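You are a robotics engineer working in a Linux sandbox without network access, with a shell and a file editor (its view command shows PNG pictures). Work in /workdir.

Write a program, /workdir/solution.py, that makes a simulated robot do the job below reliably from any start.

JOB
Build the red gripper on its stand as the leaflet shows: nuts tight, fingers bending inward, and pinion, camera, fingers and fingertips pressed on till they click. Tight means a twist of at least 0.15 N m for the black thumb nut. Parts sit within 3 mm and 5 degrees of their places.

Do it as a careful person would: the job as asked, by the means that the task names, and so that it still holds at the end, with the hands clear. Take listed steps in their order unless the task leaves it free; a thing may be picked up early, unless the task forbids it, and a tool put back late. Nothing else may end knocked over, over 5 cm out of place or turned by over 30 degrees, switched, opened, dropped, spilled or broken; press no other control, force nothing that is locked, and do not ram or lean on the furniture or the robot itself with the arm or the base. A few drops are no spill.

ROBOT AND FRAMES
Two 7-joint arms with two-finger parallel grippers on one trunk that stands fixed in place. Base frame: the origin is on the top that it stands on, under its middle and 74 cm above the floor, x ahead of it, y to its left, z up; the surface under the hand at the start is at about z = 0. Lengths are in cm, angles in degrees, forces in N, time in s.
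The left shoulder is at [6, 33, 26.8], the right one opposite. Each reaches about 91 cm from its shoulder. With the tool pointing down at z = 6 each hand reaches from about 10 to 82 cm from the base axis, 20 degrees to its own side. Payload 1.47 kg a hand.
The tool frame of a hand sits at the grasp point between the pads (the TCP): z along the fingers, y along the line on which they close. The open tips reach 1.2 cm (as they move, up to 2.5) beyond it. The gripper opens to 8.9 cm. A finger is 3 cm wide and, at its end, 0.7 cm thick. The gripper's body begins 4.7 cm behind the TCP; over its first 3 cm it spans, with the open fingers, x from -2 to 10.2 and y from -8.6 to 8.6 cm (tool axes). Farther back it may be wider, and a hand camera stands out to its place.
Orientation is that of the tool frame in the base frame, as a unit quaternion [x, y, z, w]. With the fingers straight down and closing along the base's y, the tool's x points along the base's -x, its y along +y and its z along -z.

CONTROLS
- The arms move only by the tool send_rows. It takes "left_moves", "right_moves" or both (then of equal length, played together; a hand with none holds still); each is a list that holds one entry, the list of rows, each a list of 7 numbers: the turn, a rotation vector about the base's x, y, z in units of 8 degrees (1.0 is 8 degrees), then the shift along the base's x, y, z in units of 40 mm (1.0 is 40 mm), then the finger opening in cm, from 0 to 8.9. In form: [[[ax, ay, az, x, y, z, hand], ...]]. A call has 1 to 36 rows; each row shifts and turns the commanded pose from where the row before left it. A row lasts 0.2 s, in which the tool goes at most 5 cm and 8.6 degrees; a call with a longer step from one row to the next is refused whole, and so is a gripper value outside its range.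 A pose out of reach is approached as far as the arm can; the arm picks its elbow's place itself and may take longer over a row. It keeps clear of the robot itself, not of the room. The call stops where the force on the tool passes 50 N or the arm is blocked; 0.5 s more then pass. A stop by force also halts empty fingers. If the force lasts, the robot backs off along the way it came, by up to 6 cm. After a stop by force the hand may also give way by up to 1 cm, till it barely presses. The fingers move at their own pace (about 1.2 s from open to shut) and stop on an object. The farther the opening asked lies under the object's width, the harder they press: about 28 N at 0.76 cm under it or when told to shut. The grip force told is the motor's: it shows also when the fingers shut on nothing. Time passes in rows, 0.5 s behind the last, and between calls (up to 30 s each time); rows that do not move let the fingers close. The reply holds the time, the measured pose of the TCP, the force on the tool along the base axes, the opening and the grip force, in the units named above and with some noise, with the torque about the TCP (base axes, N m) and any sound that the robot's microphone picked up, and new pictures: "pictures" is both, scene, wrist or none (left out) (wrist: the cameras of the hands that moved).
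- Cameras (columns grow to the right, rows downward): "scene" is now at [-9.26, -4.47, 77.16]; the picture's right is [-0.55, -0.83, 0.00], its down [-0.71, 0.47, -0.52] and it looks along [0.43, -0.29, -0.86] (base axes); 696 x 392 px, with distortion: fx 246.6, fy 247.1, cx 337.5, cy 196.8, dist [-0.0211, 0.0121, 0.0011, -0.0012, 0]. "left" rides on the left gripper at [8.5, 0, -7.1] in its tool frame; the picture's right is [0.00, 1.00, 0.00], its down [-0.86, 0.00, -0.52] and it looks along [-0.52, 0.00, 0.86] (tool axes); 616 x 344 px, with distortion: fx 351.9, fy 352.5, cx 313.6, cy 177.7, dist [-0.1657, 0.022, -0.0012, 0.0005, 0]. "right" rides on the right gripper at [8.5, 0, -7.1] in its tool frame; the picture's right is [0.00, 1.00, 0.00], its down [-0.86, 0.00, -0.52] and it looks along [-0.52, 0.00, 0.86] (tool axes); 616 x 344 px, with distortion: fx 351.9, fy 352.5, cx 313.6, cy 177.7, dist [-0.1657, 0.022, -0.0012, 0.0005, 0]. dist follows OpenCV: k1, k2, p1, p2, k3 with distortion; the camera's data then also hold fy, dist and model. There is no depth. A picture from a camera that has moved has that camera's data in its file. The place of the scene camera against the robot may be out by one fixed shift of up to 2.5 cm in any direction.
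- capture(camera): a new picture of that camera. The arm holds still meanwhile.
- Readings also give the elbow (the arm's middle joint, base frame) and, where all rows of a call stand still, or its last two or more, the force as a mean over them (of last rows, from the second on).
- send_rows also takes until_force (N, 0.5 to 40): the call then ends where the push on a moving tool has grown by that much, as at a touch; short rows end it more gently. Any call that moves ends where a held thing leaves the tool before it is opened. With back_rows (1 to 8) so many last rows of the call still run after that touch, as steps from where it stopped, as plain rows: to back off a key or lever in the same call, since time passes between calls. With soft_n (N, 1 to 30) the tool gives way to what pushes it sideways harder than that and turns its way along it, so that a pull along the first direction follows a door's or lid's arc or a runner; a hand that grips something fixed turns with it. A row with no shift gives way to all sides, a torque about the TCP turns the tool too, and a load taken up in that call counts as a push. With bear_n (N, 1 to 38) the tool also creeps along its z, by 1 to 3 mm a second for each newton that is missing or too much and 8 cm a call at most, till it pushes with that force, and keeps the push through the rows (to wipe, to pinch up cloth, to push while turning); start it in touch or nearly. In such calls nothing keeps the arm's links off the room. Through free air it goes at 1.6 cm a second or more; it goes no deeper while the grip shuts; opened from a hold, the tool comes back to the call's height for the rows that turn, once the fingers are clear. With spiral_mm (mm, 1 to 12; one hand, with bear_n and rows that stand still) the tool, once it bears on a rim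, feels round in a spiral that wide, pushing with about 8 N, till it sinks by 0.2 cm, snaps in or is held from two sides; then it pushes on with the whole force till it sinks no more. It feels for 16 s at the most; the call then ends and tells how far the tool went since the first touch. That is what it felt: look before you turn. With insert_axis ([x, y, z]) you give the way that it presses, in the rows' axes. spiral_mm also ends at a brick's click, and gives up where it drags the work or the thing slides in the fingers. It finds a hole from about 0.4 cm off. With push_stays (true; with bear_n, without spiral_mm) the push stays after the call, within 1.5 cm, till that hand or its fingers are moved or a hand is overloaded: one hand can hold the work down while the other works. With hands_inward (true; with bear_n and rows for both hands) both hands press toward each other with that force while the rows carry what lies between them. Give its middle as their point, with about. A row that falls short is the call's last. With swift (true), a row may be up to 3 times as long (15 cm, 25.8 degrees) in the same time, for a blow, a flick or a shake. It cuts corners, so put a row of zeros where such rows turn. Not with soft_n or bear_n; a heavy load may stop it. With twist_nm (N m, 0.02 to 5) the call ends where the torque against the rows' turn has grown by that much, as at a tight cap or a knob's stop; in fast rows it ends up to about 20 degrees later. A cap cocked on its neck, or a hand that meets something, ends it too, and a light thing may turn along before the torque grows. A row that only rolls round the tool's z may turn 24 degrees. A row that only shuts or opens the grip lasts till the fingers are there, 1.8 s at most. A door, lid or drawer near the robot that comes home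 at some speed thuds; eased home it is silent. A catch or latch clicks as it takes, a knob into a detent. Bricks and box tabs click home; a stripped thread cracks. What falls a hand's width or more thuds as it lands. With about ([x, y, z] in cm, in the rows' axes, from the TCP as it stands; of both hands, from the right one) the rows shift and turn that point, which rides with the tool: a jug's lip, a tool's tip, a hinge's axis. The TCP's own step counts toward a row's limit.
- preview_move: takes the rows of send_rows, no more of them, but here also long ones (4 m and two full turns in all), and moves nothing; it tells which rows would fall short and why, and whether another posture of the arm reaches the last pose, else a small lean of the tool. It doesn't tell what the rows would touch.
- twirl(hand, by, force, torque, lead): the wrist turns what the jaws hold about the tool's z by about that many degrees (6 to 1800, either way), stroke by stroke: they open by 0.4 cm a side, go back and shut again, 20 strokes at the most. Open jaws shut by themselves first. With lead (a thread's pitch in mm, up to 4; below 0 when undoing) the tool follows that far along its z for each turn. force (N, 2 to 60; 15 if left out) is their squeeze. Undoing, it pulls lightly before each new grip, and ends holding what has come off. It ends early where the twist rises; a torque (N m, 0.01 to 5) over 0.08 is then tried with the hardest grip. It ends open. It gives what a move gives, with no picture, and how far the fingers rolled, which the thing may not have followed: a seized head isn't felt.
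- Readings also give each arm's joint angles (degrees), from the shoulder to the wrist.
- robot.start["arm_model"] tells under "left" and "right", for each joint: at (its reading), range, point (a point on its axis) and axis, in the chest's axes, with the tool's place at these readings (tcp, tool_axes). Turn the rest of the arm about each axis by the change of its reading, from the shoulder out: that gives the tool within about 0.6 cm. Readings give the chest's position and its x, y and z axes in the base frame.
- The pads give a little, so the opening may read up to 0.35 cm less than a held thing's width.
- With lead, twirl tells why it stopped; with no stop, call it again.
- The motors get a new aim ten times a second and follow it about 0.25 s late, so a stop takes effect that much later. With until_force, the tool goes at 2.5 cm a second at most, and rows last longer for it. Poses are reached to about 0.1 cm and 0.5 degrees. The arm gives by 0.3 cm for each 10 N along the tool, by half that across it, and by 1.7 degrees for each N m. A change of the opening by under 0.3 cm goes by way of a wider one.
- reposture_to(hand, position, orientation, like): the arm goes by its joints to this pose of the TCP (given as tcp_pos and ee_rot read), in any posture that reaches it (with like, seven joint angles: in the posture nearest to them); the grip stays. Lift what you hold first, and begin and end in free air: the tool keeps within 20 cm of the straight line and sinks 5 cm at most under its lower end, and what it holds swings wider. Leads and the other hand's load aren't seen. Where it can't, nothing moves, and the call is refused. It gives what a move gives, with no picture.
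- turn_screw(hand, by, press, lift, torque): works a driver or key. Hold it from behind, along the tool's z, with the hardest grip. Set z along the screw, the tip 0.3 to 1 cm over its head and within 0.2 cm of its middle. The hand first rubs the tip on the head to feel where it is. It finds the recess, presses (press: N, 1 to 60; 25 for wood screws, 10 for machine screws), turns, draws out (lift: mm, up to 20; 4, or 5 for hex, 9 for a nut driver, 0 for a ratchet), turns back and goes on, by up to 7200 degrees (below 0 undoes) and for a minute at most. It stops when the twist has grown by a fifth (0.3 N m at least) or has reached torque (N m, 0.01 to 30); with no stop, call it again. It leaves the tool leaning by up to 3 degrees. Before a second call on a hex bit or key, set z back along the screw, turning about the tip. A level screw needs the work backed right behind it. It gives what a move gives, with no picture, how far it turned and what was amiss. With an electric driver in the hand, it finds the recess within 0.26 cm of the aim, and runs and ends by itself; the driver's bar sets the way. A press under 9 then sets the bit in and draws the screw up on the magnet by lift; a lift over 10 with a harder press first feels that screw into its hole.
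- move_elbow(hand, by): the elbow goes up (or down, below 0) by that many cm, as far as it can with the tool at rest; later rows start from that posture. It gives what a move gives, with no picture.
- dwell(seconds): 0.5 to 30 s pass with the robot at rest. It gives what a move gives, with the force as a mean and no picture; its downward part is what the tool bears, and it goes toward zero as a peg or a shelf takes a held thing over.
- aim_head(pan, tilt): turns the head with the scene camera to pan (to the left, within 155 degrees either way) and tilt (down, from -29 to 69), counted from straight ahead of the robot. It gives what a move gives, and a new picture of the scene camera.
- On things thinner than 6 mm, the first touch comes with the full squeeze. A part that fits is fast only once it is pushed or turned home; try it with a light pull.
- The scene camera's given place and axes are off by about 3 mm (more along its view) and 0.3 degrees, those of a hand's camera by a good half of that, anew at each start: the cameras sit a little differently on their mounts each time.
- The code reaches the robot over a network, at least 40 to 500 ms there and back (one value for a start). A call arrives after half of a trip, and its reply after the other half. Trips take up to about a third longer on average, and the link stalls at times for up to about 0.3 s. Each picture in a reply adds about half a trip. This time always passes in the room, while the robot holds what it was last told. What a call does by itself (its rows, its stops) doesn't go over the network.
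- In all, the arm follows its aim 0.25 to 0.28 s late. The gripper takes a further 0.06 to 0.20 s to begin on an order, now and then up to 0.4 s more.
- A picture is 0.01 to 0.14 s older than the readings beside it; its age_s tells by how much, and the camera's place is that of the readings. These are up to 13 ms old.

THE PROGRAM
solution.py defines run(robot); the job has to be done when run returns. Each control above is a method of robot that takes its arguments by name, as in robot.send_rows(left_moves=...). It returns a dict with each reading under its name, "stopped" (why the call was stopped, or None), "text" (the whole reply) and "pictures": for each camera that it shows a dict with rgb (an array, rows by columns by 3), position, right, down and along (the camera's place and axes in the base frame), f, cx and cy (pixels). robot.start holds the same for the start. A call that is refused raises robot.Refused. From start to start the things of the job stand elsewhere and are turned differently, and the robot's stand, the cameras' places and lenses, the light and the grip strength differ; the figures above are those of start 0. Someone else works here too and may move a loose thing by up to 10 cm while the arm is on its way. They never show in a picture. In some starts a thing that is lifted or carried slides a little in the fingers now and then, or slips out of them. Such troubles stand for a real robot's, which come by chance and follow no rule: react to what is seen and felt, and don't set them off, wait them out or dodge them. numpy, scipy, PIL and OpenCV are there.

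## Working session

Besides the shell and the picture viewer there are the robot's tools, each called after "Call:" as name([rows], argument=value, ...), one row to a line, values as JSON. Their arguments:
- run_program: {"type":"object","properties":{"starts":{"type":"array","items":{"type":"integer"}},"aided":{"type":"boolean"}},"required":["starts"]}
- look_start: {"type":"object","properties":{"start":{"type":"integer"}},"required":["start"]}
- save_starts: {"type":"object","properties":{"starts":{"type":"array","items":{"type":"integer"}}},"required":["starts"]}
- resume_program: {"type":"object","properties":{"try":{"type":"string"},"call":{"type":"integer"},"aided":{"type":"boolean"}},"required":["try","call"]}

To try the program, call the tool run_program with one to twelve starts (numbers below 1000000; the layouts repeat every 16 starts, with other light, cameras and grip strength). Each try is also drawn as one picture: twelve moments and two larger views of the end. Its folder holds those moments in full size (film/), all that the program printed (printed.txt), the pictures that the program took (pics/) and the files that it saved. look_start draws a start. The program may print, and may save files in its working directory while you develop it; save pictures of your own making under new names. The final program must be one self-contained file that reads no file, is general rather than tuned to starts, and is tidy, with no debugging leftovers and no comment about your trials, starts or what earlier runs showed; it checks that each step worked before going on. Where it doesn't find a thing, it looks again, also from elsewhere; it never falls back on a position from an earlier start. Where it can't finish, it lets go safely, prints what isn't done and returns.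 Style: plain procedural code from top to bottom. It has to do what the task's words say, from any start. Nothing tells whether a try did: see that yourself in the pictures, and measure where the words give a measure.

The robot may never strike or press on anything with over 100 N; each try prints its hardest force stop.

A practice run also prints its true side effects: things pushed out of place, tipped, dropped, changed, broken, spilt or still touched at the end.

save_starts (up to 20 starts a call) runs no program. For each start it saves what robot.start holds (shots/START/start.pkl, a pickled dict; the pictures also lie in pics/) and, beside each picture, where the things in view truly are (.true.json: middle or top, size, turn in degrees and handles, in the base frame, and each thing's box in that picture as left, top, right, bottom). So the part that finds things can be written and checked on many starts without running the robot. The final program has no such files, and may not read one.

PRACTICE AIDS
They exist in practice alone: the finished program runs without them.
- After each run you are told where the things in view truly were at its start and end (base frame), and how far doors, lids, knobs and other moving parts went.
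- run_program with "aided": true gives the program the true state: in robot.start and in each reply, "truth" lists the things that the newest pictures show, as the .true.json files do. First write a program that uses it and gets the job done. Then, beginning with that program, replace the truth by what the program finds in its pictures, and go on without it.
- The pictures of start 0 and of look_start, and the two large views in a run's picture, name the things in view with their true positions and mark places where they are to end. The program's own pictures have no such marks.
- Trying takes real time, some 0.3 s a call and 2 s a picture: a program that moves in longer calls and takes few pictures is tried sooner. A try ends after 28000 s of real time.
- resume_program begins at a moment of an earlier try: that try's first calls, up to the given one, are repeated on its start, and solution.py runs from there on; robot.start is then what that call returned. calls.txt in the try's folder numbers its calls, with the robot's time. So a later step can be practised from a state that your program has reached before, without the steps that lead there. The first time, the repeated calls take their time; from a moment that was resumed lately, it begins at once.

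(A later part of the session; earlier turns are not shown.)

```bash
cd /workdir && sed -n 290,330p src/65_work.py; cat src/60_grasp.py
```

```text
def pick_up(w, step, thing, stance):
    """Looks at the part from above it and takes it in about this stance; returns the exact one, or None if that failed."""
    hand, kind = stance["hand"], thing["kind"]
    log("fetch", kind, hand, thing["pose"][:2, 3], tilt_of(thing["pose"]), thing["score"], stance["key"], stance["angles"], stance["direct"], stance["total"], stance["room"])
    if not hover(w, stance):
        return None
    view = look(w, hand)
    if thing.get("perched") and not sight_perched(w, view, thing):
        w.shunned.append((hand, stance["top_angles"]))
        lose(w, thing)
        return None
    seen = [thing] if thing.get("perched") else [part for part in notice(w, view) if part["kind"] == kind and apart(part, thing) < 1.5]
    log("  seen", [(t["pose"][:2, 3], t.get("score"), t.get("support")) for t in seen])
    if not seen:
        doubt(thing)
        w.refuted.append(thing)
        w.shunned.append((hand, stance["top_angles"]))
        return None
    seen[0]["pose"] = same_end_up(kind, seen[0]["pose"], thing["pose"])
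    exact = plan_pick(w, step, seen[0], stance)
    if exact and exact["total"] < stance["total"] + 4 and np.abs(exact["top_angles"] - joints(w, hand)).max() < 35:
        return exact if grasp(w, seen[0], exact, exact["direct"] and lies_home(step, seen[0])) else None
    if norm(seen[0]["pose"] - thing["pose"]).max() < 0.2:
        w.shunned.append((hand, stance["top_angles"]))
    return None


def push_out(w, thing, stance):
    hand = stance["hand"]
    log("push", thing["kind"], hand, thing["pose"][:2, 3], stance["shove"], stance["pose"][:3, 2], stance["angles"], stance["room"])
    if hover(w, stance):
        set_grip(w, hand, 0)
        if descend(w, stance) < 0.45:
            glide(w, hand, nudge(stance["shove"]) @ stance["pose"], 0.4, until_force=5)
            log("  pushed", tool(w, hand)[:3, 3] - stance["pose"][:3, 3], w.read["stopped"])
            thing["pose"] = nudge(0.93 * (tool(w, hand) - stance["pose"])[:3, 3] * [1, 1, 0]) @ thing["pose"]
            add_thing(w, thing).update(merit=0.9, sharpness=0)
        w.shunned.append((hand, stance["top_angles"]))
        withdraw(w, stance)
# ---------------------------------------------------------------- choosing a grip and a stance

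# The pinches of each part: the axis along which the fingers close, the width, the patch that they touch (the x and y of
# its middle, half its length, its bottom and top) and a cost. Those that cost 5 or more serve only to move a part about.
PINCHES = {
    "driver": [(0, 1.16, 0, 0, 1.68, 1.85, 3.16, 0), (1, 3.36, 0, 0, 0.58, 1.85, 3.16, 2)],
    "servo": [(1, 2.16, 0, 0, 1.98, 1.85, 3.36, 0), (0, 3.96, 0, 0, 1.08, 1.85, 3.36, 2)],
    "sleeve": [(1, 1.38, 0, 0, 0, 0.5, 2.19, 0)],
    "deck": [(1, 5.0, 0, 0, 1.5, 0.2, 1.56, 0), (1, 7.8, 6.15, 0, 0.45, 0.15, 0.6, 7), (1, 7.8, -6.15, 0, 0.45, 0.15, 0.6, 7)],
    "pinion": [(1, 2.0, 0, 0, 0, 0.28, 0.86, 0)],
    "slider": [(1, 1.18, 0, 0, 0.59, 1.15, 3.02, 0), (0, 1.18, 0, 0, 0.59, 1.15, 3.02, 3),
               (1, 2.9, 0, -0.65, 0.9, 0.15, 0.86, 5), (1, 1.14, 3.5, -1.53, 1.0, 0.15, 0.86, 6)],
    "cover": [(1, 5.0, 0, 0, 1.5, 0.15, 0.79, 0), (1, 7.8, 6.15, 0, 0.45, 0.15, 0.79, 7), (1, 7.8, -6.15, 0, 0.45, 0.15, 0.79, 7)],
    "nut": [(1, 2.0, 0, 0, 0, 0.8, 1.96, 0)],
    "camera": [(1, 2.14, 0, 0, 0, 0.4, 1.32, 0)],
    "finger": [(1, 2.16, 0, 0, 1.08, 0.45, 1.77, 0), (1, 1.36, 1.11, 0, 0.39, 4.55, 5.7, 5), (0, 0.78, 1.11, 0, 0.68, 4.55, 5.7, 5)],
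    "fingertip": [(0, 1.48, 0, 0, 1.03, 0.3, 1.98, 0), (1, 2.06, 0, 0, 0.74, 0.3, 1.98, 0)],
}
# The grips that are tried, first the plain ones and then all: leans, shifts along the pads, lifts, and the slack of the fingers.
TIERS = [((0, 15, -15), (0,), (0,), 1.0), ((0, 15, -15, 30, -30, -36, 45, 58), (0, 0.45, -0.45, 0.9, -0.9), (0, 0.7), 0.6)]


def tilt_of(pose):
    return np.degrees(np.arccos(np.clip(pose[2, 2], -1, 1)))


def pad_floor(grips, width):
    """The height of the fingertips' lowest corner."""
    corners = np.array([[x, y, tip_reach(width), 1] for x in (-1.55, 1.55) for y in (-width / 2 - 0.7, width / 2 + 0.7)])
    return (grips[..., 2, :] @ corners.T).min(-1)


def grips_on(kind, pose, leans, shifts, lifts):
    """Tool poses that grip the part at this pose; those with the same key hold it alike."""
    own, grips = [obstacle(solid, pose) for solid in SHAPES[kind]["solids"]], []
    back, pose = inverse(pose), same_end_up(kind, pose, np.eye(4))
    spinning = kind in ROUND and abs(pose[2, 2]) > 0.995
    for number, (axis, width, x, y, half, bottom, top, cost) in enumerate(PINCHES[kind]):
        closing = np.cross(pose[:3, 2], [0, 0, 1]) if kind in ROUND and not spinning else pose[:3, axis]
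        if abs(closing[2]) > 0.12:
            continue
        patch = carry(pose, [[x + along * axis, y + along * (1 - axis), z]
                             for along in np.linspace(-half, half, 5) for z in np.linspace(bottom, top, 9)])
        floor, tip, found = max(0.15, patch[:, 2].min() * (pose[2, 2] > 0.99)), tip_reach(width), []
        for turn, lean, shift, lift in product((0,) if spinning else (0, 180), leans, shifts, lifts):
            grip = (frame(*patch.mean(0), np.degrees(np.arctan2(-closing[0], closing[1])) + turn) @ DOWN
                    @ nudge(turn=(0, lean, 0)) @ frame(1.8 * np.sin(np.radians(lean)) + shift, 0, -tip))
            grip = raised(grip, max(floor, patch[:, 2].min() - 1.0) + lift - pad_floor(grip, width))
            inside = carry(inverse(grip), patch)
            bite = np.minimum(1.5 - np.abs(inside[:, 0]), tip - inside[:, 2]).max()
            if bite > 0.25:
                found.append(dict(pose=grip, width=width, point=carry(back, patch.mean(0)),
                                  key=(number, 0 if kind in TWO_WAY and tilt_of(pose) < 8 and not x else turn, lean, shift, lift),
                                  cost=cost + abs(lean) / 6 + 1.5 * abs(shift) + lift + 0.5 / bite))
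        if found:
            free = gaps(placed_balls(np.array([grip["pose"] for grip in found]), hand_balls(width + 0.4)), own) > 0.05
            grips += [grip for grip, clear in zip(found, free) if clear]
    spins = [frame(*pose[:2, 3], 0, yaw) @ frame(*-pose[:2, 3]) for yaw in range(0, 360, 15 if spinning else 360)]
    return [dict(grip, pose=spin @ grip["pose"]) for grip in grips for spin in spins]


def face_pairs(kind, pose):
    """Each pair of parallel faces on a part: a frame between them with y across, the width, and points of their common patch."""
    for solid, axis in product(SHAPES[kind]["solids"], (0, 2) if kind in ROUND else (0, 1, 2)):
        low, high = solid.min((0, 1)), solid.max((0, 1))
        across, width = np.eye(3)[axis], (high - low)[axis]
        points = np.array(list(product(*np.linspace(low, high, 15)[1:-1].T))) * (1 - across) + across * (low + high) / 2
        outside = np.maximum(*[depth_in([faces(solid)], points + side * width * across) for side in (0.5, -0.5)])
        points = np.unique(points[outside < 0.01], axis=0)
        for spin in range(0, 180, 30) if kind in ROUND and not axis else (0,):
            if 0.55 < width < 8 and len(points) > 8 and np.ptp(points, axis=0).max() > 0.5:
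                middle = nudge(points.mean(0), [(0, 0, 90), (0, 0, 0), (90, 0, 0)][axis])
                yield pose @ frame(yaw=spin) @ middle, width, carry(inverse(middle), points)


def free_grips(w, thing):
    """Tool poses that grip a part however it lies, with room for the fingers to go in and for the hand to go straight up."""
    kind, back, grips = thing["kind"], inverse(thing["pose"]), []
    for middle, width, patch in face_pairs(kind, thing["pose"]):
        found, tip = [], tip_reach(width)
        for roll, turn in product(range(0, 360, 15), (0, 180)):
            turned = nudge(turn=(0, roll, 0)) @ frame(yaw=turn)
            points, lean = carry(inverse(turned), patch), 180 - tilt_of(middle @ turned)
            for share, bite in product((0, 0.5, -0.5, 1, -1), (0.4, 0.8, 1.3)) if lean < 64 else ():
                shift = share * (np.abs(points[:, 0]).max() + 0.5)
                depths = points[np.abs(points[:, 0] - shift) < 1.3, 2]
                if len(depths) and bite < np.ptp(depths) + 0.5:
                    pose = middle @ turned @ frame(shift, 0, depths.min() + bite - tip)
                    lever = norm((carry(pose, [0, 0, tip - bite]) - middle_of(kind, thing["pose"]))[:2])
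                    found.append(dict(pose=pose, width=width, point=carry(back, middle[:3, 3]), key=(len(grips), len(found)),
                                      cost=3 + lean / 8 + 1 / bite + 2 * abs(share) + 0.5 * lever))
        poses = np.array([grip["pose"] for grip in found]).reshape(-1, 4, 4)
        balls, free = hand_balls(width + 0.5), np.ones(len(poses), bool)
        for distance in (0, 0.6, 1.3, 2.5, 5) if found else ():
            free &= gaps(placed_balls(backed(poses, distance, 0), balls), thing["obstacles"]) > 0.05
            placed = placed_balls(raised(poses, distance), balls)
            free &= (gaps(placed, surroundings(w, thing)) > 0.08) & ((placed[..., 2] - placed[..., 3]).min(1) > 0.1)
        grips += [grip for grip, clear in zip(found, free) if clear]
    return sorted(grips, key=lambda grip: grip["cost"])[:800]


def backed(poses, distance, plumb):
    """The tool drawn back from these poses: straight up as far as plumb, and then along its own axis."""
    up = min(distance, plumb)
    return raised(poses, up) @ frame(z=up - distance)


def stances(w, hand, grips, skip=None, rise=7.0, slack=1.0, plumb=np.inf):
    """The ways in which this arm can come down to these grips, the easiest first."""
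    obstacles, found = surroundings(w, skip), []
    grips = [grip for grip in grips if norm(carry(grip["pose"], [0, 0, -28])[:2] - SHOULDERS[hand]) < 74]
    for width in {grip["width"] for grip in grips}:
        chosen, balls = [grip for grip in grips if grip["width"] == width], hand_balls(width + slack)
        poses = np.array([grip["pose"] for grip in chosen])
        room_behind = lambda poses, distance: room_for_hand(w, hand, backed(poses, distance, plumb), balls, obstacles)
        room = room_behind(poses, 0)
        for distance in (0.9, 1.8, 3, 5, rise):
            if distance <= rise and (room > 0.08).any():
                room[room > 0.08] = np.minimum(room[room > 0.08], room_behind(poses[room > 0.08], distance))
        live = np.flatnonzero(room > 0.08)
        if not len(live):
            continue
        rises, lofty = rise + np.array([0, 2, 4, 7, 11]), np.zeros((5, len(poses)))
        lofty[:, live] = np.minimum.accumulate([room_behind(poses[live], distance) > 0.08 for distance in rises])
        lofty[:, live] *= np.minimum([room_behind(poses[live], distance) for distance in rises], 2.0)
        rises = rises[(lofty - 0.03 * rises[:, None]).argmax(0)]
        tops = np.array([backed(pose, distance, plumb) for pose, distance in zip(poses, rises)])
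        for style, penalty in STYLES:
            if not len(live):
                break
            low, low_spare = postures(w, hand, poses[live], style)
            high, high_spare = postures(w, hand, tops[live], seed=low)
            spare = np.minimum(low_spare, high_spare)
            clear = np.minimum(room_for_arm(w, hand, low, obstacles), room_for_arm(w, hand, high, obstacles))
            good = (spare > 3) & (clear > 0.8)
            for k, index in zip(np.flatnonzero(good), live[good]):
                cost = (chosen[index]["cost"] + penalty + 1 / (room[index] + 0.1) + 12 / spare[k] + 1 / clear[k]
                        + 2 * (2 - lofty[:, index].max()) + max(0, low[k, 0] - 50) / 8
                        + 1.5 * max(0, 25 - norm(carry(poses[index], [0, 0, -25])[:2] - SHOULDERS[OTHER[hand]])))
                found.append(dict(chosen[index], hand=hand, cost=cost, room=room[index], slack=slack, angles=low[k],
                                  rise=rises[index], plumb=plumb, top=tops[index], top_angles=high[k]))
            live = live[~good]
    return sorted(found, key=lambda stance: stance["cost"] + effort(w, stance))


def effort(w, stance):
    """The cost of getting to a stance; high where the arm has failed at a posture like it."""
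    hand, angles = stance["hand"], stance["top_angles"]
    misses = [np.abs(angles - failed) for other, failed in w.shunned if other == hand]
    failures = sum((miss[:6].max() < 15) + (miss.max() < 25) for miss in misses)
    return np.abs((angles - joints(w, hand)) * [1, 1, 1, 1, 1, 1, 0.4]).max() / 100 + (hand != w.busy) + 4 * failures


def mounting_costs(w, step, tier):
    """For each hand and way of holding the part, how hard it is to put it in."""
    if tier not in step["costs"]:
        leans, shifts, lifts = TIERS[tier][:3]
        centred = step["kind"] == "nut"
        grips = grips_on(step["kind"], goal_of(step), (0,) if centred else leans[:3], (0,) if centred else shifts, lifts)
        grips, costs = [grip for grip in grips if PINCHES[step["kind"]][grip["key"][0]][-1] < 5], {}
        for hand in OTHER:
            for stance in stances(w, hand, grips, rise=step["depth"] + 3, slack=0.7):
                costs[hand, stance["key"]] = min(stance["cost"], costs.get((hand, stance["key"]), 99))
        step["costs"][tier] = costs
    return step["costs"][tier]


def period_of(kind):
    """The turn about its own axis after which a part looks the same again."""
    return 1e-6 if kind in ROUND else 180 if kind in TWO_WAY else 360


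def turned_over(kind, pose):
    return pose @ frame(z=SHAPES[kind]["corners"][:, 2].max()) @ DOWN


def same_end_up(kind, pose, known):
    """The pose, or for a part whose ends look alike, the one that agrees with a known pose."""
    return turned_over(kind, pose) if kind in REVERSIBLE and pose[:3, 2] @ known[:3, 2] < -0.15 else pose


def symmetries(kind):
    spins = [frame(yaw=yaw) for yaw in range(0, 360, 15 if kind in ROUND else 180 if kind in TWO_WAY else 360)]
    return spins + [turned_over(kind, spin) for spin in spins if kind in REVERSIBLE]


def releases(kind):
    """Poses in which a part can be let go on the bench, level or so that it tips a little; the resting pose that each
    ends in, and a cost that grows with the tilt that remains. A part that has to click does so with one end up only."""
    found = []
    for rest in RESTS[kind]:
        ends = [(turn, rest @ turn if kind in REVERSIBLE and kind in CLICKING else rest) for turn in symmetries(kind)]
        corners, middle = carry(rest, SHAPES[kind]["corners"]), carry(rest, weight_centre(kind))
        base, hull = corners[corners[:, 2] < 0.03], faces(corners)
        for tip, yaw in [(0, 0), *product((10, 18, 26, 36, 48), range(0, 360, 15))]:
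            way = frame(yaw=yaw)[:3, 0]
            foot = np.r_[middle[:2], 0.02] + 1.3 * middle[2] * np.tan(np.radians(tip)) * way
            if not tip or depth_in([hull], foot) < 0:
                edge = nudge(base[(base @ way).argmax()])
                tipped = edge @ nudge(turn=tip * np.cross([0, 0, 1], way)) @ inverse(edge)
                pose = raised(tipped, -carry(tipped, corners)[:, 2].min()) @ rest
                found += [(pose @ turn, end, tilt_of(end) + (tip and 28 + 0.4 * tip)) for turn, end in ends]
    return [np.array(column) for column in zip(*found)]


RELEASES = {kind: releases(kind) for kind in PINCHES}


def setting(kind, in_hand, width, overhang=0.35):
    """The most upright way to put the held part on the bench: the part's resting pose, the tool's, and the cost; or None.

    The fingertips may reach below the part by overhang."""
    poses, rests, costs = RELEASES[kind]
    grips = (poses.reshape(-1, 4) @ inverse(in_hand)).reshape(-1, 4, 4)
    (lean, roll, down), floors = grips[:, 2, :3].T, pad_floor(grips, width)
    possible = (down < -0.47) & (lean > -0.6) & (lean < 0.88) & (np.abs(roll) < 0.7) & (floors > -overhang)
    costs = costs + (np.abs(roll) > 0.15) * (10 + 25 * np.abs(roll))
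    best = np.where(possible, costs + np.abs(roll) - np.minimum(floors, 0.1), np.inf).argmin()
    return (rests[best], raised(grips[best], max(0, 0.1 - floors[best])), costs[best]) if possible[best] else None


def on_stand(w, thing):
    """Whether a dropped part lies on the stand or leans against it, so that it has to be lifted straight up."""
    corners = carry(thing["pose"], SHAPES[thing["kind"]]["corners"])
    gap = depth_in([solid["planes"] for solid in w.stand["obstacles"]], corners).min()
    return thing.get("perched") and (corners[:, 2].min() > 0.4 or gap < 1)


def plan_pick(w, step, thing, near=None, skip=None):
    """The best stance in which to take this part, or None. It is direct if the part can be put in as it is then held;
    otherwise the part has to be set down elsewhere first, and more upright if it has tipped over."""
    kind, pose, best, tilts, high = thing["kind"], thing["pose"], None, {}, on_stand(w, thing)
    rise = max(7, stack_top(w) + 1.5 - min(solid["low"][2] for solid in thing["obstacles"])) if high else 7
    close = lambda grip: near is None or (norm((grip["pose"] - near["pose"])[:3, 3]) < 2
                                          and norm(turn_between(grip["pose"], near["pose"])) < 12)
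    for tier, (leans, shifts, lifts, slack) in enumerate(TIERS):
        choices = [(grips_on(kind, pose, leans, shifts, lifts), np.inf if high else 0.9),
                   (free_grips(w, thing) if thing.get("perched") and tier else [], 0)]
        costs = mounting_costs(w, step, tier)
        for stance in [stance for hand, (grips, plumb) in product([near["hand"]] if near else OTHER, choices)
                       for stance in stances(w, hand, filter(close, grips), skip or thing, rise, slack, plumb)]:
            key = stance["key"]
            if key not in tilts:
                way = setting(kind, inverse(stance["pose"]) @ pose, stance["width"])
                tilts[key] = way[2] if way else np.inf
            mounting = costs.get((stance["hand"], key), np.inf) if tilt_of(pose) < 8 else np.inf
            moving = min(costs.values(), default=20) + 7 + tilts[key] / 4 + 2 * step["moves"]
            stance.update(direct=mounting < moving, tilt=tilts[key], total=stance["cost"] + effort(w, stance) + min(mounting, moving))
            if stance["total"] < (best["total"] if best else np.inf):
                best = stance
        if best and best["direct"] and best["total"] < 10:
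            break
    return best


def pushes_on(w, thing):
    """Tool poses from which the side of the shut fingers can push this part to where it has more room, each with the shoves that do."""
    corners, obstacles, pushes = carry(thing["pose"], SHAPES[thing["kind"]]["corners"]), surroundings(w, thing), []
    middle, tip = middle_of(thing["kind"], thing["pose"]), tip_reach(0)
    for yaw in range(0, 360, 10):
        way = frame(yaw=yaw)[:3, 0]
        path = np.array([np.c_[corners + gone * way, np.zeros(len(corners))] for gone in range(9)])
        gap, spot = gaps(path, obstacles), middle + way * (((corners - middle) @ way).min() - 2)
        room = np.minimum(gap, column_room(path) - 2)[np.minimum.accumulate(gap) > min(0.3, gap[0] - 0.1)]
        shoves = [(length + 0.4) * way for length in sorted({room.argmax(), *range(room.argmax(), len(room), 2), len(room) - 1})]
        for turn, lean, inset in product((0, 180), (0, 45, -45, 52, -52), (0.55, 0.2)) if room.max() > room[0] + 0.8 else ():
            pose = frame(*spot[:2], 0, yaw + turn) @ DOWN @ nudge(turn=(lean, 0, 0)) @ frame(z=inset - tip)
            pose = raised(pose, 0.17 + 0.7 * abs(pose[2, 1]) - carry(pose, [0, 0, tip])[2])
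            pushes.append(dict(pose=pose, width=0, way=way, shoves=shoves, cost=-4 * room.max() - 10 * inset))
    return pushes


def plan_push(w, step, thing):
    """The stance and shove after which this part is easiest to take, or None."""
    pushes, plans = pushes_on(w, thing), []
    options = [stance for hand in OTHER for stance in stances(w, hand, pushes, thing, slack=0, plumb=0.9)]
    for stance in sorted(options, key=lambda stance: stance["cost"] + effort(w, stance)):
        for shove in stance["shoves"] if len(plans) < 10 and all(stance["way"] @ plan["way"] < 0.9 for plan in plans) else ():
            path = [nudge(share * shove) @ pose for share in np.linspace(0, 1, 5) for pose in (stance["pose"], stance["top"])]
            if room_for_hand(w, stance["hand"], path, hand_balls(0), surroundings(w, thing)).min() > 0.08:
                again = plan_pick(w, step, dict(kind=thing["kind"], pose=nudge(0.93 * shove) @ thing["pose"]), skip=thing)
                total = (again["total"] if again else 99) + 0.5 * norm(shove) + stance["cost"] / 4 + effort(w, stance)
                plans.append(dict(stance, shove=shove, total=total))
    return min(plans, key=lambda plan: plan["total"], default=None)


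def goal_of(step):
    """Where the part belongs; a slider midway between its rail and the pinion."""
    base = step["base"]["pose"]
    aside = carry(inverse(base), step["beside"]["pose"][:3, 3])[1] / 2 if "beside" in step else 0
    return base @ frame(y=aside) @ step["offset"]


def place_of(step):
    """Where the leaflet has the part, counted from the stand alone."""
    return place_of(step["base"]) @ step["offset"] if "base" in step else step["pose"]


def leaflet_steps(stand):
    """The leaflet's steps: each part, what it goes onto and where, and how far it slides on."""
    def step(kind, base, offset, depth, **more):
        slack = 0.8 if kind == "nut" else 0.55 * depth if kind in CLICKING else 0.35
        return dict(kind=kind, base=base, offset=offset, depth=depth, slack=slack, costs={}, slides=0, moves=0, removals=0, **more)

    servo = step("servo", stand, frame(-1, 0, HOUSING_TOP - 1.4), 1.4)
    deck = step("deck", stand, frame(z=DECK_BOTTOM), STUD_TOP - DECK_BOTTOM)
    pinion = step("pinion", servo, frame(1, 0, DECK_FLOOR - HOUSING_TOP + 1.4), 0.8)
    sliders = [step("slider", deck, frame(yaw=yaw) @ frame(-3.5, 0, DECK_FLOOR - DECK_BOTTOM), 1.0, beside=pinion) for yaw in (0, 180)]
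    cover = step("cover", stand, frame(z=COVER_BOTTOM), 2.05)
    fingers = [step("finger", slider, frame(z=COVER_TOP + 0.14 - DECK_FLOOR), 1.14) for slider in sliders]
    return [step("driver", stand, frame(3.6, 0, HOUSING_TOP - 1.4), 1.4), servo,
            *[step("sleeve", stand, frame(x, y, HOUSING_TOP), STUD_TOP - HOUSING_TOP) for x, y in STUDS],
            deck, pinion, *sliders, cover,
            *[step("nut", stand, frame(x, y, COVER_TOP), STUD_TOP - COVER_TOP) for x, y in STUDS],
            step("camera", cover, frame(z=0.79), 0.64), *fingers,
            *[step("fingertip", finger, frame(1.11, 0, 4.37), 1.33) for finger in fingers]]
```

```bash
cd /workdir && cat src/61_astray.py src/62_search.py
```

```text
# ---------------------------------------------------------------- finding a dropped part, however it lies

def compare(view, earlier):
    """Notes in the view what has changed since an earlier picture from the same place."""
    now, (height, width) = view["tone"], view["tone"].shape[:2]
    points = on_level(dict(view, pose=view["told"]), np.dstack(np.meshgrid(np.arange(width), np.arange(height))), HOUSING_TOP)
    spots = project(dict(earlier, pose=earlier["told"]), points).reshape(height, width, 2)
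    spots += cv2.phaseCorrelate(now.sum(2), sample(earlier["tone"], spots).sum(2), cv2.createHanningWindow((width, height), cv2.CV_32F))[0]
    then = sample(earlier["tone"], spots)
    then *= np.median(now / then, axis=(0, 1))
    excess = norm(np.maximum(0, np.maximum(now - cv2.dilate(then, np.ones((3, 3))), cv2.erode(then, np.ones((3, 3))) - now)))
    view["changed"] = morph(morph(cv2.GaussianBlur(excess, (0, 0), 1) > 0.45, cv2.MORPH_OPEN, 3), cv2.MORPH_CLOSE, 5)
    view["news"] = (now - then) * cv2.GaussianBlur(np.float32(grown(view["changed"], 5)), (0, 0), 1.5)[..., None]
    return view


def known_scene(w, view):
    """For each pixel: how far off the nearest known surface is, the number of its thing (-1: none), and if it counts."""
    (height, width), eye = view["tone"].shape[:2], view["pose"][:3, 3]
    ground = on_level(view, np.dstack(np.meshgrid(np.arange(0.5, width, 2), np.arange(0.5, height, 2))), 0)
    reach, owner = norm(ground - eye), np.full(len(ground), -1)
    rays = (ground - eye) / reach[:, None]
    for number, thing in enumerate(w.things):
        for solid in thing["obstacles"]:
            near = np.flatnonzero(norm(np.cross(rays, (solid["low"] + solid["high"]) / 2 - eye)) < norm(solid["high"] - solid["low"]) / 2)
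            slopes = rays[near] @ solid["planes"][:, :3].T + 1e-9
            cuts = -(solid["planes"] @ [*eye, 1]) / slopes
            first = np.where(slopes < 0, cuts, 0).max(1)
            hit = first < np.minimum(np.where(slopes > 0, cuts, 999).min(1), reach[near])
            reach[near[hit]], owner[near[hit]] = first[hit], number
    spread = lambda layer: layer.reshape(-1, (width + 1) // 2).repeat(2, 0).repeat(2, 1)[:height, :width]
    stripe = np.abs(carry(inverse(w.bench), ground)[:, 1] - w.stripe) < 1.2
    return spread(reach), spread(owner), spread(stripe), spread(open_bench(w, view, ground))


def weigh(w, view, kind):
    """Notes in the view which pixels may show the dropped part, and for each a vote for or against it."""
    light, blue, green = np.moveaxis(shades(view["rgb"], 0.8) - w.bench_shade[view["hand"]], -1, 0)
    tints, (reach, owner, stripe, counts) = tints_of(light, blue, green), known_scene(w, view)
    tinted = lambda kind: np.any([tints[name] for name in TINTS[kind]], axis=0)
    bare = (np.abs(blue) < 0.11) & (np.abs(green) < 0.1) & (np.abs(light + 0.1) < 0.4) & (owner < 0)
    if "changed" in view:
        foreign, against = view["changed"] & ~bare, bare | ~view["changed"] & ~tinted(kind)
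    else:
        known = bare | (np.abs(blue) < 0.07) & (np.abs(green) < 0.1) & (np.abs(light + 0.5) < 0.5) | stripe & tints["yellow"]
        for number, thing in enumerate(w.things):
            known |= grown(owner == number, 3) & (thing.get("built") or tinted(thing["kind"]))
        foreign, against = morph(tinted(kind) & ~known, cv2.MORPH_OPEN, 3), bare
    slope = norm(np.dstack(np.gradient(view.get("news", view["tone"]), axis=(0, 1))))
    votes = foreign * (0.5 + 0.5 * tinted(kind)) - against + 1.5 * grown(foreign, 2) * slope ** 2 / (slope ** 2 + 0.15)
    votes = np.pad(cv2.GaussianBlur(np.float32(votes * counts), (0, 0), 1.2)[1:-1, 1:-1], 1)
    return dict(view, foreign=foreign & counts, votes=np.dstack([votes, np.float32(reach)]))


def votes_for(views, points):
    total = -9.0 * (points[..., 2] < -0.15)
    for view in views:
        vote, reach = np.moveaxis(sample(view["votes"], project(view, points)), -1, 0)
        total += vote * (norm(points - view["pose"][:3, 3]) < reach + 0.3)
    return total


def rough_poses(w, kind, views, places):
    """Poses near these places at which the part gets the most votes from the views, the best first."""
    dice = np.random.default_rng(0)
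    spots = dice.choice(places, (400, 500)) * [1, 1, 0] + dice.uniform([-16, -16, 0], [16, 16, stack_top(w) + 3], (400, 500, 3))
    order = np.argsort(-votes_for(views, spots).ravel() * dice.uniform(0.7, 1, 200000))
    seeds, middle = spots.reshape(-1, 3)[order[:100 + len(SHAPES[kind]["points"]) // 2]], middle_of(kind, np.eye(4))
    points = dice.choice(SHAPES[kind]["points"], 80) - middle
    merit = lambda turns, shifts: votes_for(views, points @ turns.transpose(0, 2, 1) + shifts[:, None]).mean(1)
    turns = Rotation.from_quat(dice.normal(size=(12000, 4))).as_matrix()
    shifts = dice.choice(seeds, 12000) - 0.7 * np.einsum("nij,nj->ni", turns, dice.choice(points, 12000))
    merits = merit(turns, shifts)
    for size in np.geomspace(1, 0.1, 150):
        best = np.argsort(-merits)[:int(300 + 1200 * size ** 3)]
        turns, shifts, merits = turns[best], shifts[best], merits[best]
        new_turns = Rotation.from_rotvec(dice.normal(size=shifts.shape) * 0.2 * size).as_matrix() @ turns
        new_shifts = shifts + dice.normal(size=shifts.shape) * size * (0.2 + 0.06 * norm(points).max())
        new_merits = merit(new_turns, new_shifts)
        better = new_merits > merits
        turns[better], shifts[better], merits[better] = new_turns[better], new_shifts[better], new_merits[better]
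    kept = []
    for k in np.argsort(-merits):
        pose = nudge(shifts[k] - turns[k] @ middle)
        pose[:3, :3] = turns[k]
        if merits[k] > max(0.4, 0.6 * merits.max()) and len(kept) < 30 and not any(alike(kind, pose, other) for other in kept):
            kept.append(pose)
    return kept


def alike(kind, first, second):
    """Whether these two poses of the part look about the same."""
    offsets = inverse(first) @ second @ np.array(symmetries(kind))
    turned = np.trace(offsets[:, :3, :3], axis1=1, axis2=2).max() < 1 + 2 * np.cos(np.radians(20))
    return not turned and norm(middle_of(kind, first) - middle_of(kind, second)) < 0.8


def fit_freely(w, views, kind, pose, skip=None, tilt=15, reach=8):
    """Fits a part's place, yaw and tilt to the views; each of them may be a little out."""
    middle, backs = nudge(middle_of(kind, pose)), [inverse(view["pose"]) for view in views]
    placed = lambda n: middle @ nudge(n[:3], n[3:6]) @ inverse(middle) @ pose
    blockers = [(SHAPES[thing["kind"]]["planes"], thing["pose"]) for thing in w.things
                if thing is not skip and norm(thing["pose"][:2, 3] - pose[:2, 3]) < 18]
    numbers, support = fit([(dict(view, tone=view.get("news", view["tone"])), SHAPES[kind], blockers) for view in views],
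                           lambda n, k: nudge((*n[6 + 2 * k:8 + 2 * k], 0)) @ backs[k] @ placed(n), np.zeros(6 + 2 * len(views)),
                           [0.5, 0.5, 0.5, tilt, tilt, 15] + [0.03] * 2 * len(views), (reach, 0.75 * reach, 0.5 * reach, 3, 2, 1.5))
    return placed(numbers), support


def buried(w, kind, pose, skip=None):
    """The share of the part that would be inside other things or the bench."""
    points = carry(pose, SHAPES[kind]["points"])
    inside = depth_in([solid["planes"] for thing in w.things if thing is not skip for solid in thing["obstacles"]], points) < -0.15
    inside &= depth_in(POCKETS, carry(inverse(w.stand["pose"]), points)) > 0.15
    return (inside | (points[:, 2] < -0.2)).mean()


def credit(w, views, kind, pose):
    """How well a pose of the part goes with the votes, the foreign pixels around it and the room that is there."""
    points, shown, around = carry(pose, SHAPES[kind]["points"]), 0, 1
    for view in views:
        outlines = [project(view, carry(pose, solid.reshape(-1, 3))) for solid in SHAPES[kind]["solids"]]
        cover = paint(np.zeros(view["foreign"].shape, np.uint8), 0, 1, outlines)
        shown, around = shown + (view["foreign"] & grown(cover, 1)).sum(), around + (view["foreign"] & grown(cover, 14)).sum()
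    failures = sum(thing["kind"] == kind and apart(thing, dict(kind=kind, pose=pose)) < 2 for thing in w.refuted)
    return (0.1 * votes_for(views, points).mean() / len(views) + 0.4 * shown / around - 2 * buried(w, kind, pose)
            - 0.15 * failures + favour(w, kind))


def steadied(w, view):
    """The view, shifted so that it shows the stand in its known place."""
    return dict(view, pose=inverse(stand_drift(w, view)) @ view["pose"])


def find_astray(w, kind, views, places):
    """Adds the dropped part to the loose things if the views bear out a pose for it; returns the likeliest place, if any."""
    views = [weigh(w, steadied(w, view), kind) for view in views]
    fits = [fit_freely(w, views, kind, pose) for pose in rough_poses(w, kind, views, places)]
    if not fits:
        return None
    score, pose = max(((support + credit(w, views, kind, pose), pose) for pose, support in fits), key=lambda pair: pair[0])
    pose = min(pose @ np.array(symmetries(kind)), key=tilt_of)
    witnesses = sum(clear_sight(w, view, carry(pose, SHAPES[kind]["corners"])).mean() > 0.5 for view in views)
    log("  astray?", kind, middle_of(kind, pose), pose[:3, 2], score, credit(w, views, kind, pose), witnesses, len(fits))
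    if (score > 0.7 and witnesses > 1) if "changed" in views[0] else (score > 0.9 and witnesses > 2):
        part = dict(kind=kind, pose=pose, score=1.3, scores={}, merit=9, sharpness=12, perched=True)
        w.things = [thing for thing in w.things if thing.get("built") or not lies_in(thing, part)]
        add_thing(w, part)
    return middle_of(kind, pose)


def check_stand(w, kind):
    """Takes the pictures of the stand over again, and looks for a dropped part in what has changed."""
    views = []
    for earlier in w.before:
        use_arm(w, earlier["hand"])
        view = look_from(w, earlier["stance"])
        if view:
            views.append(compare(view, earlier))
    if len(views) > 1:
        find_astray(w, kind, views, [w.stand["pose"][:3, 3]])
    return views


def look_alikes(kind, pose):
    """The pose, and those others in which the part would fill about the same box."""
    middle, size, poses = nudge(SHAPES[kind]["points"].mean(0)), np.ptp(SHAPES[kind]["corners"], axis=0), [pose]
    for turn in Rotation.create_group("O"):
        other = pose @ middle @ nudge(turn=turn.as_rotvec(degrees=True)) @ inverse(middle)
        if np.abs(np.abs(turn.apply(size)) - size).max() < 0.3 and not any(alike(kind, other, known) for known in poses):
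            poses.append(other)
    return poses


def settled(kind, pose):
    """The nearest pose in which the part would lie still on something level; on the bench, if that is near."""
    up = max((RESTS[kind] @ np.array(symmetries(kind))[:, None]).reshape(-1, 4, 4)[:, 2, :3], key=lambda up: up @ pose[2, :3])
    middle, turn = nudge(middle_of(kind, pose)), Rotation.align_vectors([[0, 0, 1]], [pose[:3, :3] @ up])[0]
    pose = middle @ nudge(turn=turn.as_rotvec(degrees=True)) @ inverse(middle) @ pose
    bottom = carry(pose, SHAPES[kind]["corners"])[:, 2].min()
    return raised(pose, -bottom * (bottom < 0.6))


def end_marks(w, views, kind, pose):
    """Above 0 where the views show the marks of the part's ends as this pose has them, below 0 where they don't."""
    walls, found = [solid["planes"] for thing in built_things(w) for solid in thing["obstacles"]], 0
    for view, (normal, first, second, weights) in product(views, END_MARKS.get(kind, ())):
        points, eye = carry(pose, np.vstack([first, second])), view["pose"][:3, 3]
        if (eye - points[0]) @ pose[:3, :3] @ normal > 0.3 * norm(eye - points[0]) and not hidden(walls, points, eye, 0.2).any():
            shade = sample(view["shades"], project(view, points)) @ weights
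            found += np.clip(np.quantile(shade[:len(first)], 0.25) - np.median(shade[len(first):]) - 0.4, -0.4, 0.6)
    return found


def best_fit(w, views, thing, pose, plays):
    """The best of several free fits from this pose; each play is a tilt and a reach."""
    return max((fit_freely(w, views, thing["kind"], pose, thing, *play) for play in plays), key=lambda pair: pair[1])


def likeliest_pose(w, views, thing, home):
    """How a dropped part lies, of all the ways that look alike and, if it is near there, its own place; and how sure that is."""
    kind, fits = thing["kind"], []
    views = [dict(steadied(w, view), shades=shades(view["rgb"], 0.6)) for view in views]
    start = best_fit(w, views, thing, thing["pose"], product((1e-3, 15), (8, 14, 22)))[0]
    turn = yaw_of(start) - yaw_of(home)
    homes = [home @ frame(z=height, yaw=turn - wrap(turn, period_of(kind))) for height in (0, 0.6, 1.2)]
    for pose in look_alikes(kind, start) + homes * int(apart(thing, dict(kind=kind, pose=home)) < 1.5):
        free = best_fit(w, views, thing, pose, [(15, 8), (15, 16)])
        free = max(free, best_fit(w, views, thing, free[0], [(15, 12)]), key=lambda pair: pair[1])
        level = fit_freely(w, views, kind, settled(kind, free[0]), thing, 1e-3)
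        fits += [free, (level[0], level[1] + 0.04 + 0.02 * (tilt_of(level[0]) < 1))]
    scores = [support + 0.08 * end_marks(w, views, kind, pose) - 2 * buried(w, kind, pose, thing) for pose, support in fits]
    log("  likeliest", kind, [(round(tilt_of(pose)), round(support, 2), round(score, 2)) for (pose, support), score in zip(fits, scores)])
    return min(fits[np.argmax(scores)][0] @ np.array(symmetries(kind)), key=tilt_of), max(scores)
# ---------------------------------------------------------------- looking again

def candidates(w, kind):
    """The loose parts of this kind: first one that has been dropped, then the surest and nearest."""
    return sorted([thing for thing in loose_things(w) if thing["kind"] == kind and thing["score"] > 0.8],
                  key=lambda thing: 0.004 * apart(thing, w.stand) - thing["score"] - thing.get("perched", 0))


def peer(w, spot, views, slant=12):
    """A picture of this spot from above, at about this slant and from another side than the views, or None."""
    solids, poses = [solid for thing in built_things(w) for solid in thing["obstacles"]], []
    column = np.array([[*spot[:2], z] for z in np.arange(max(1.0, spot[2]), 17, 0.5)])
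    inside = np.flatnonzero(depth_in([solid["planes"] for solid in solids], column) < 0.4)
    target, walls = column[[inside.max(initial=-1) + 1]], [solid["planes"] for solid in w.fixed + solids]
    for distance, slope, yaw in product((23, 30), (0, 18, 36, 50), range(0, 360, 30)):
        eye = frame(*target[0], yaw) @ DOWN @ nudge(turn=(0, 31 - slope, 0)) @ nudge(-MOUNT[:3, 3]) @ MOUNT @ frame(z=-distance)
        if not hidden(walls, target, eye[:3, 3], 0.3)[0]:
            repeats = sum(norm(eye[:3, 3] - view["pose"][:3, 3]) < 8 + slant / 3 for view in views)
            poses.append(dict(pose=eye @ inverse(MOUNT), width=WIDE, cost=distance / 4 + abs(slope - slant) / 12 + 6 * repeats))
    options = [stance for hand in OTHER for stance in stances(w, hand, poses, rise=0, slack=0) if stance["room"] > 1.8]
    for stance in sorted(options, key=lambda stance: stance["cost"] + effort(w, stance))[:3]:
        use_arm(w, stance["hand"])
        if w.grip[stance["hand"]] < WIDE and step_clear(w, stance["hand"], WIDE):
            set_grip(w, stance["hand"], WIDE)
        if travel(w, stance["hand"], stance["pose"], stance["angles"]):
            return look(w, stance["hand"])
    return None


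def step_clear(w, hand, opening):
    """Whether the fingers can open this far where the hand is now."""
    return room_for_hand(w, hand, tool(w, hand), hand_balls(opening), surroundings(w))[0] > 0.3


def lose(w, thing):
    """Gives up the known place of a part that may have shifted, or that was taken for something else."""
    forget(w, thing)
    w.refuted.append(thing)
    w.hints.append((thing["kind"], middle_of(thing["kind"], thing["pose"])))
    w.missing.append(thing["kind"])
    w.looked = []


def inspect(w, step, thing):
    """Looks at a part that may have been dropped from all sides, to settle how it lies."""
    views = []
    for _ in range(4):
        views += filter(None, [peer(w, middle_of(thing["kind"], thing["pose"]), views, 46)])
    thing["inspected"] = True
    if len(views) > 1:
        pose, score = likeliest_pose(w, views, thing, goal_of(step))
        log("  inspected", thing["kind"], middle_of(thing["kind"], pose), pose[:3, 2], score, len(views))
        if score + favour(w, thing["kind"]) / 2 < 0.5:
            lose(w, thing)
        else:
            thing.update(pose=pose, score=1.3, merit=9, sharpness=12, perched=True)
            add_thing(w, thing)


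def suspects(w, kind):
    """The places where a missing part of this kind may be, each with a rank: the lower, the likelier."""
    hints = [place for lost, place in w.hints[::-1] if lost == kind]
    spots = [(0.2 * age - 0.5, place) for age, place in enumerate(hints)]
    spots += [(rank + 0.7, place + frame(yaw=yaw)[:3, 0] * 9) for rank, place in spots for yaw in range(0, 360, 90)]
    spots += [(0.9 - thing["scores"].get(kind, 0) + 0.4 * (thing["sharpness"] > 14), thing["pose"][:3, 3])
              for thing in loose_things(w) if thing["scores"].get(kind, 0) > 0.5 and not among(thing, candidates(w, kind))]
    size = np.ptp(SHAPES[kind]["corners"], axis=0).max()
    spots += [(0.3 + abs(np.log(norm((lump["high"] - lump["low"])[:2]) / (1.4 * size + 2))) / 2,
               (lump["high"] + lump["low"]) / [2, 2, np.inf]) for lump in w.clutter]
    cells = bench_cells(w)
    unseen = morph(w.ground == 0, cv2.MORPH_OPEN, 3)[tuple(np.int32((cells[:, :2] - GRID[0, 0, :2]) * 2).T)]
    spots += [(0.5, cell) for cell in cells[unseen]]
    remote = lambda place: min([norm((place - hint)[:2]) / 25 for hint in hints] or [norm(place[:2] - w.stand["pose"][:2, 3]) / 70])
    return [(rank + remote(place), place) for rank, place in spots if on_bench(w, place)]


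def think_again(w, kind):
    """Where a whole search has been in vain: gives up all doubts, and looks anew at what has been turned down."""
    w.hints += [(kind, middle_of(kind, thing["pose"])) for thing in w.refuted if thing["kind"] == kind][::-1]
    w.favoured, w.refuted, w.looked, w.shunned = kind, [], [], []
    w.dropped.add(kind)
    look_for(w, kind)


def look_for(w, kind):
    """Looks for one more part of this kind, first in the likeliest places and then all over the bench."""
    known, views, guess = min(len(candidates(w, kind)), w.wanted.count(kind) - 1), [], None
    w.tipped.add(kind)
    for view in check_stand(w, kind) if kind in w.dropped else ():
        notice(w, view)
    for _ in range(18):
        if len(candidates(w, kind)) > known:
            return True
        ranks = suspects(w, kind) + [(-1.7, guess)] * (guess is not None)
        ranks = [(rank + 0.8 * sum(norm((place - other)[:2]) < 4 for other in w.looked), place) for rank, place in ranks]
        if not ranks:
            break
        place = min(ranks, key=lambda pair: pair[0])[1]
        view = peer(w, place, views)
        w.looked.append(place)
        log("  peer", kind, place, view is not None)
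        if view:
            views.append(view)
            notice(w, view)
            if kind in w.dropped and len(views) > 1 and len(candidates(w, kind)) <= known:
                guess = find_astray(w, kind, views[-6:], [place for lost, place in w.hints if lost == kind])
    if len(candidates(w, kind)) > known:
        return True
    for view in sweep(w, 20, bench_cells(w), (0, 90, -90, 160), 4):
        notice(w, view)
        if len(candidates(w, kind)) > known:
            return True
    return False
```

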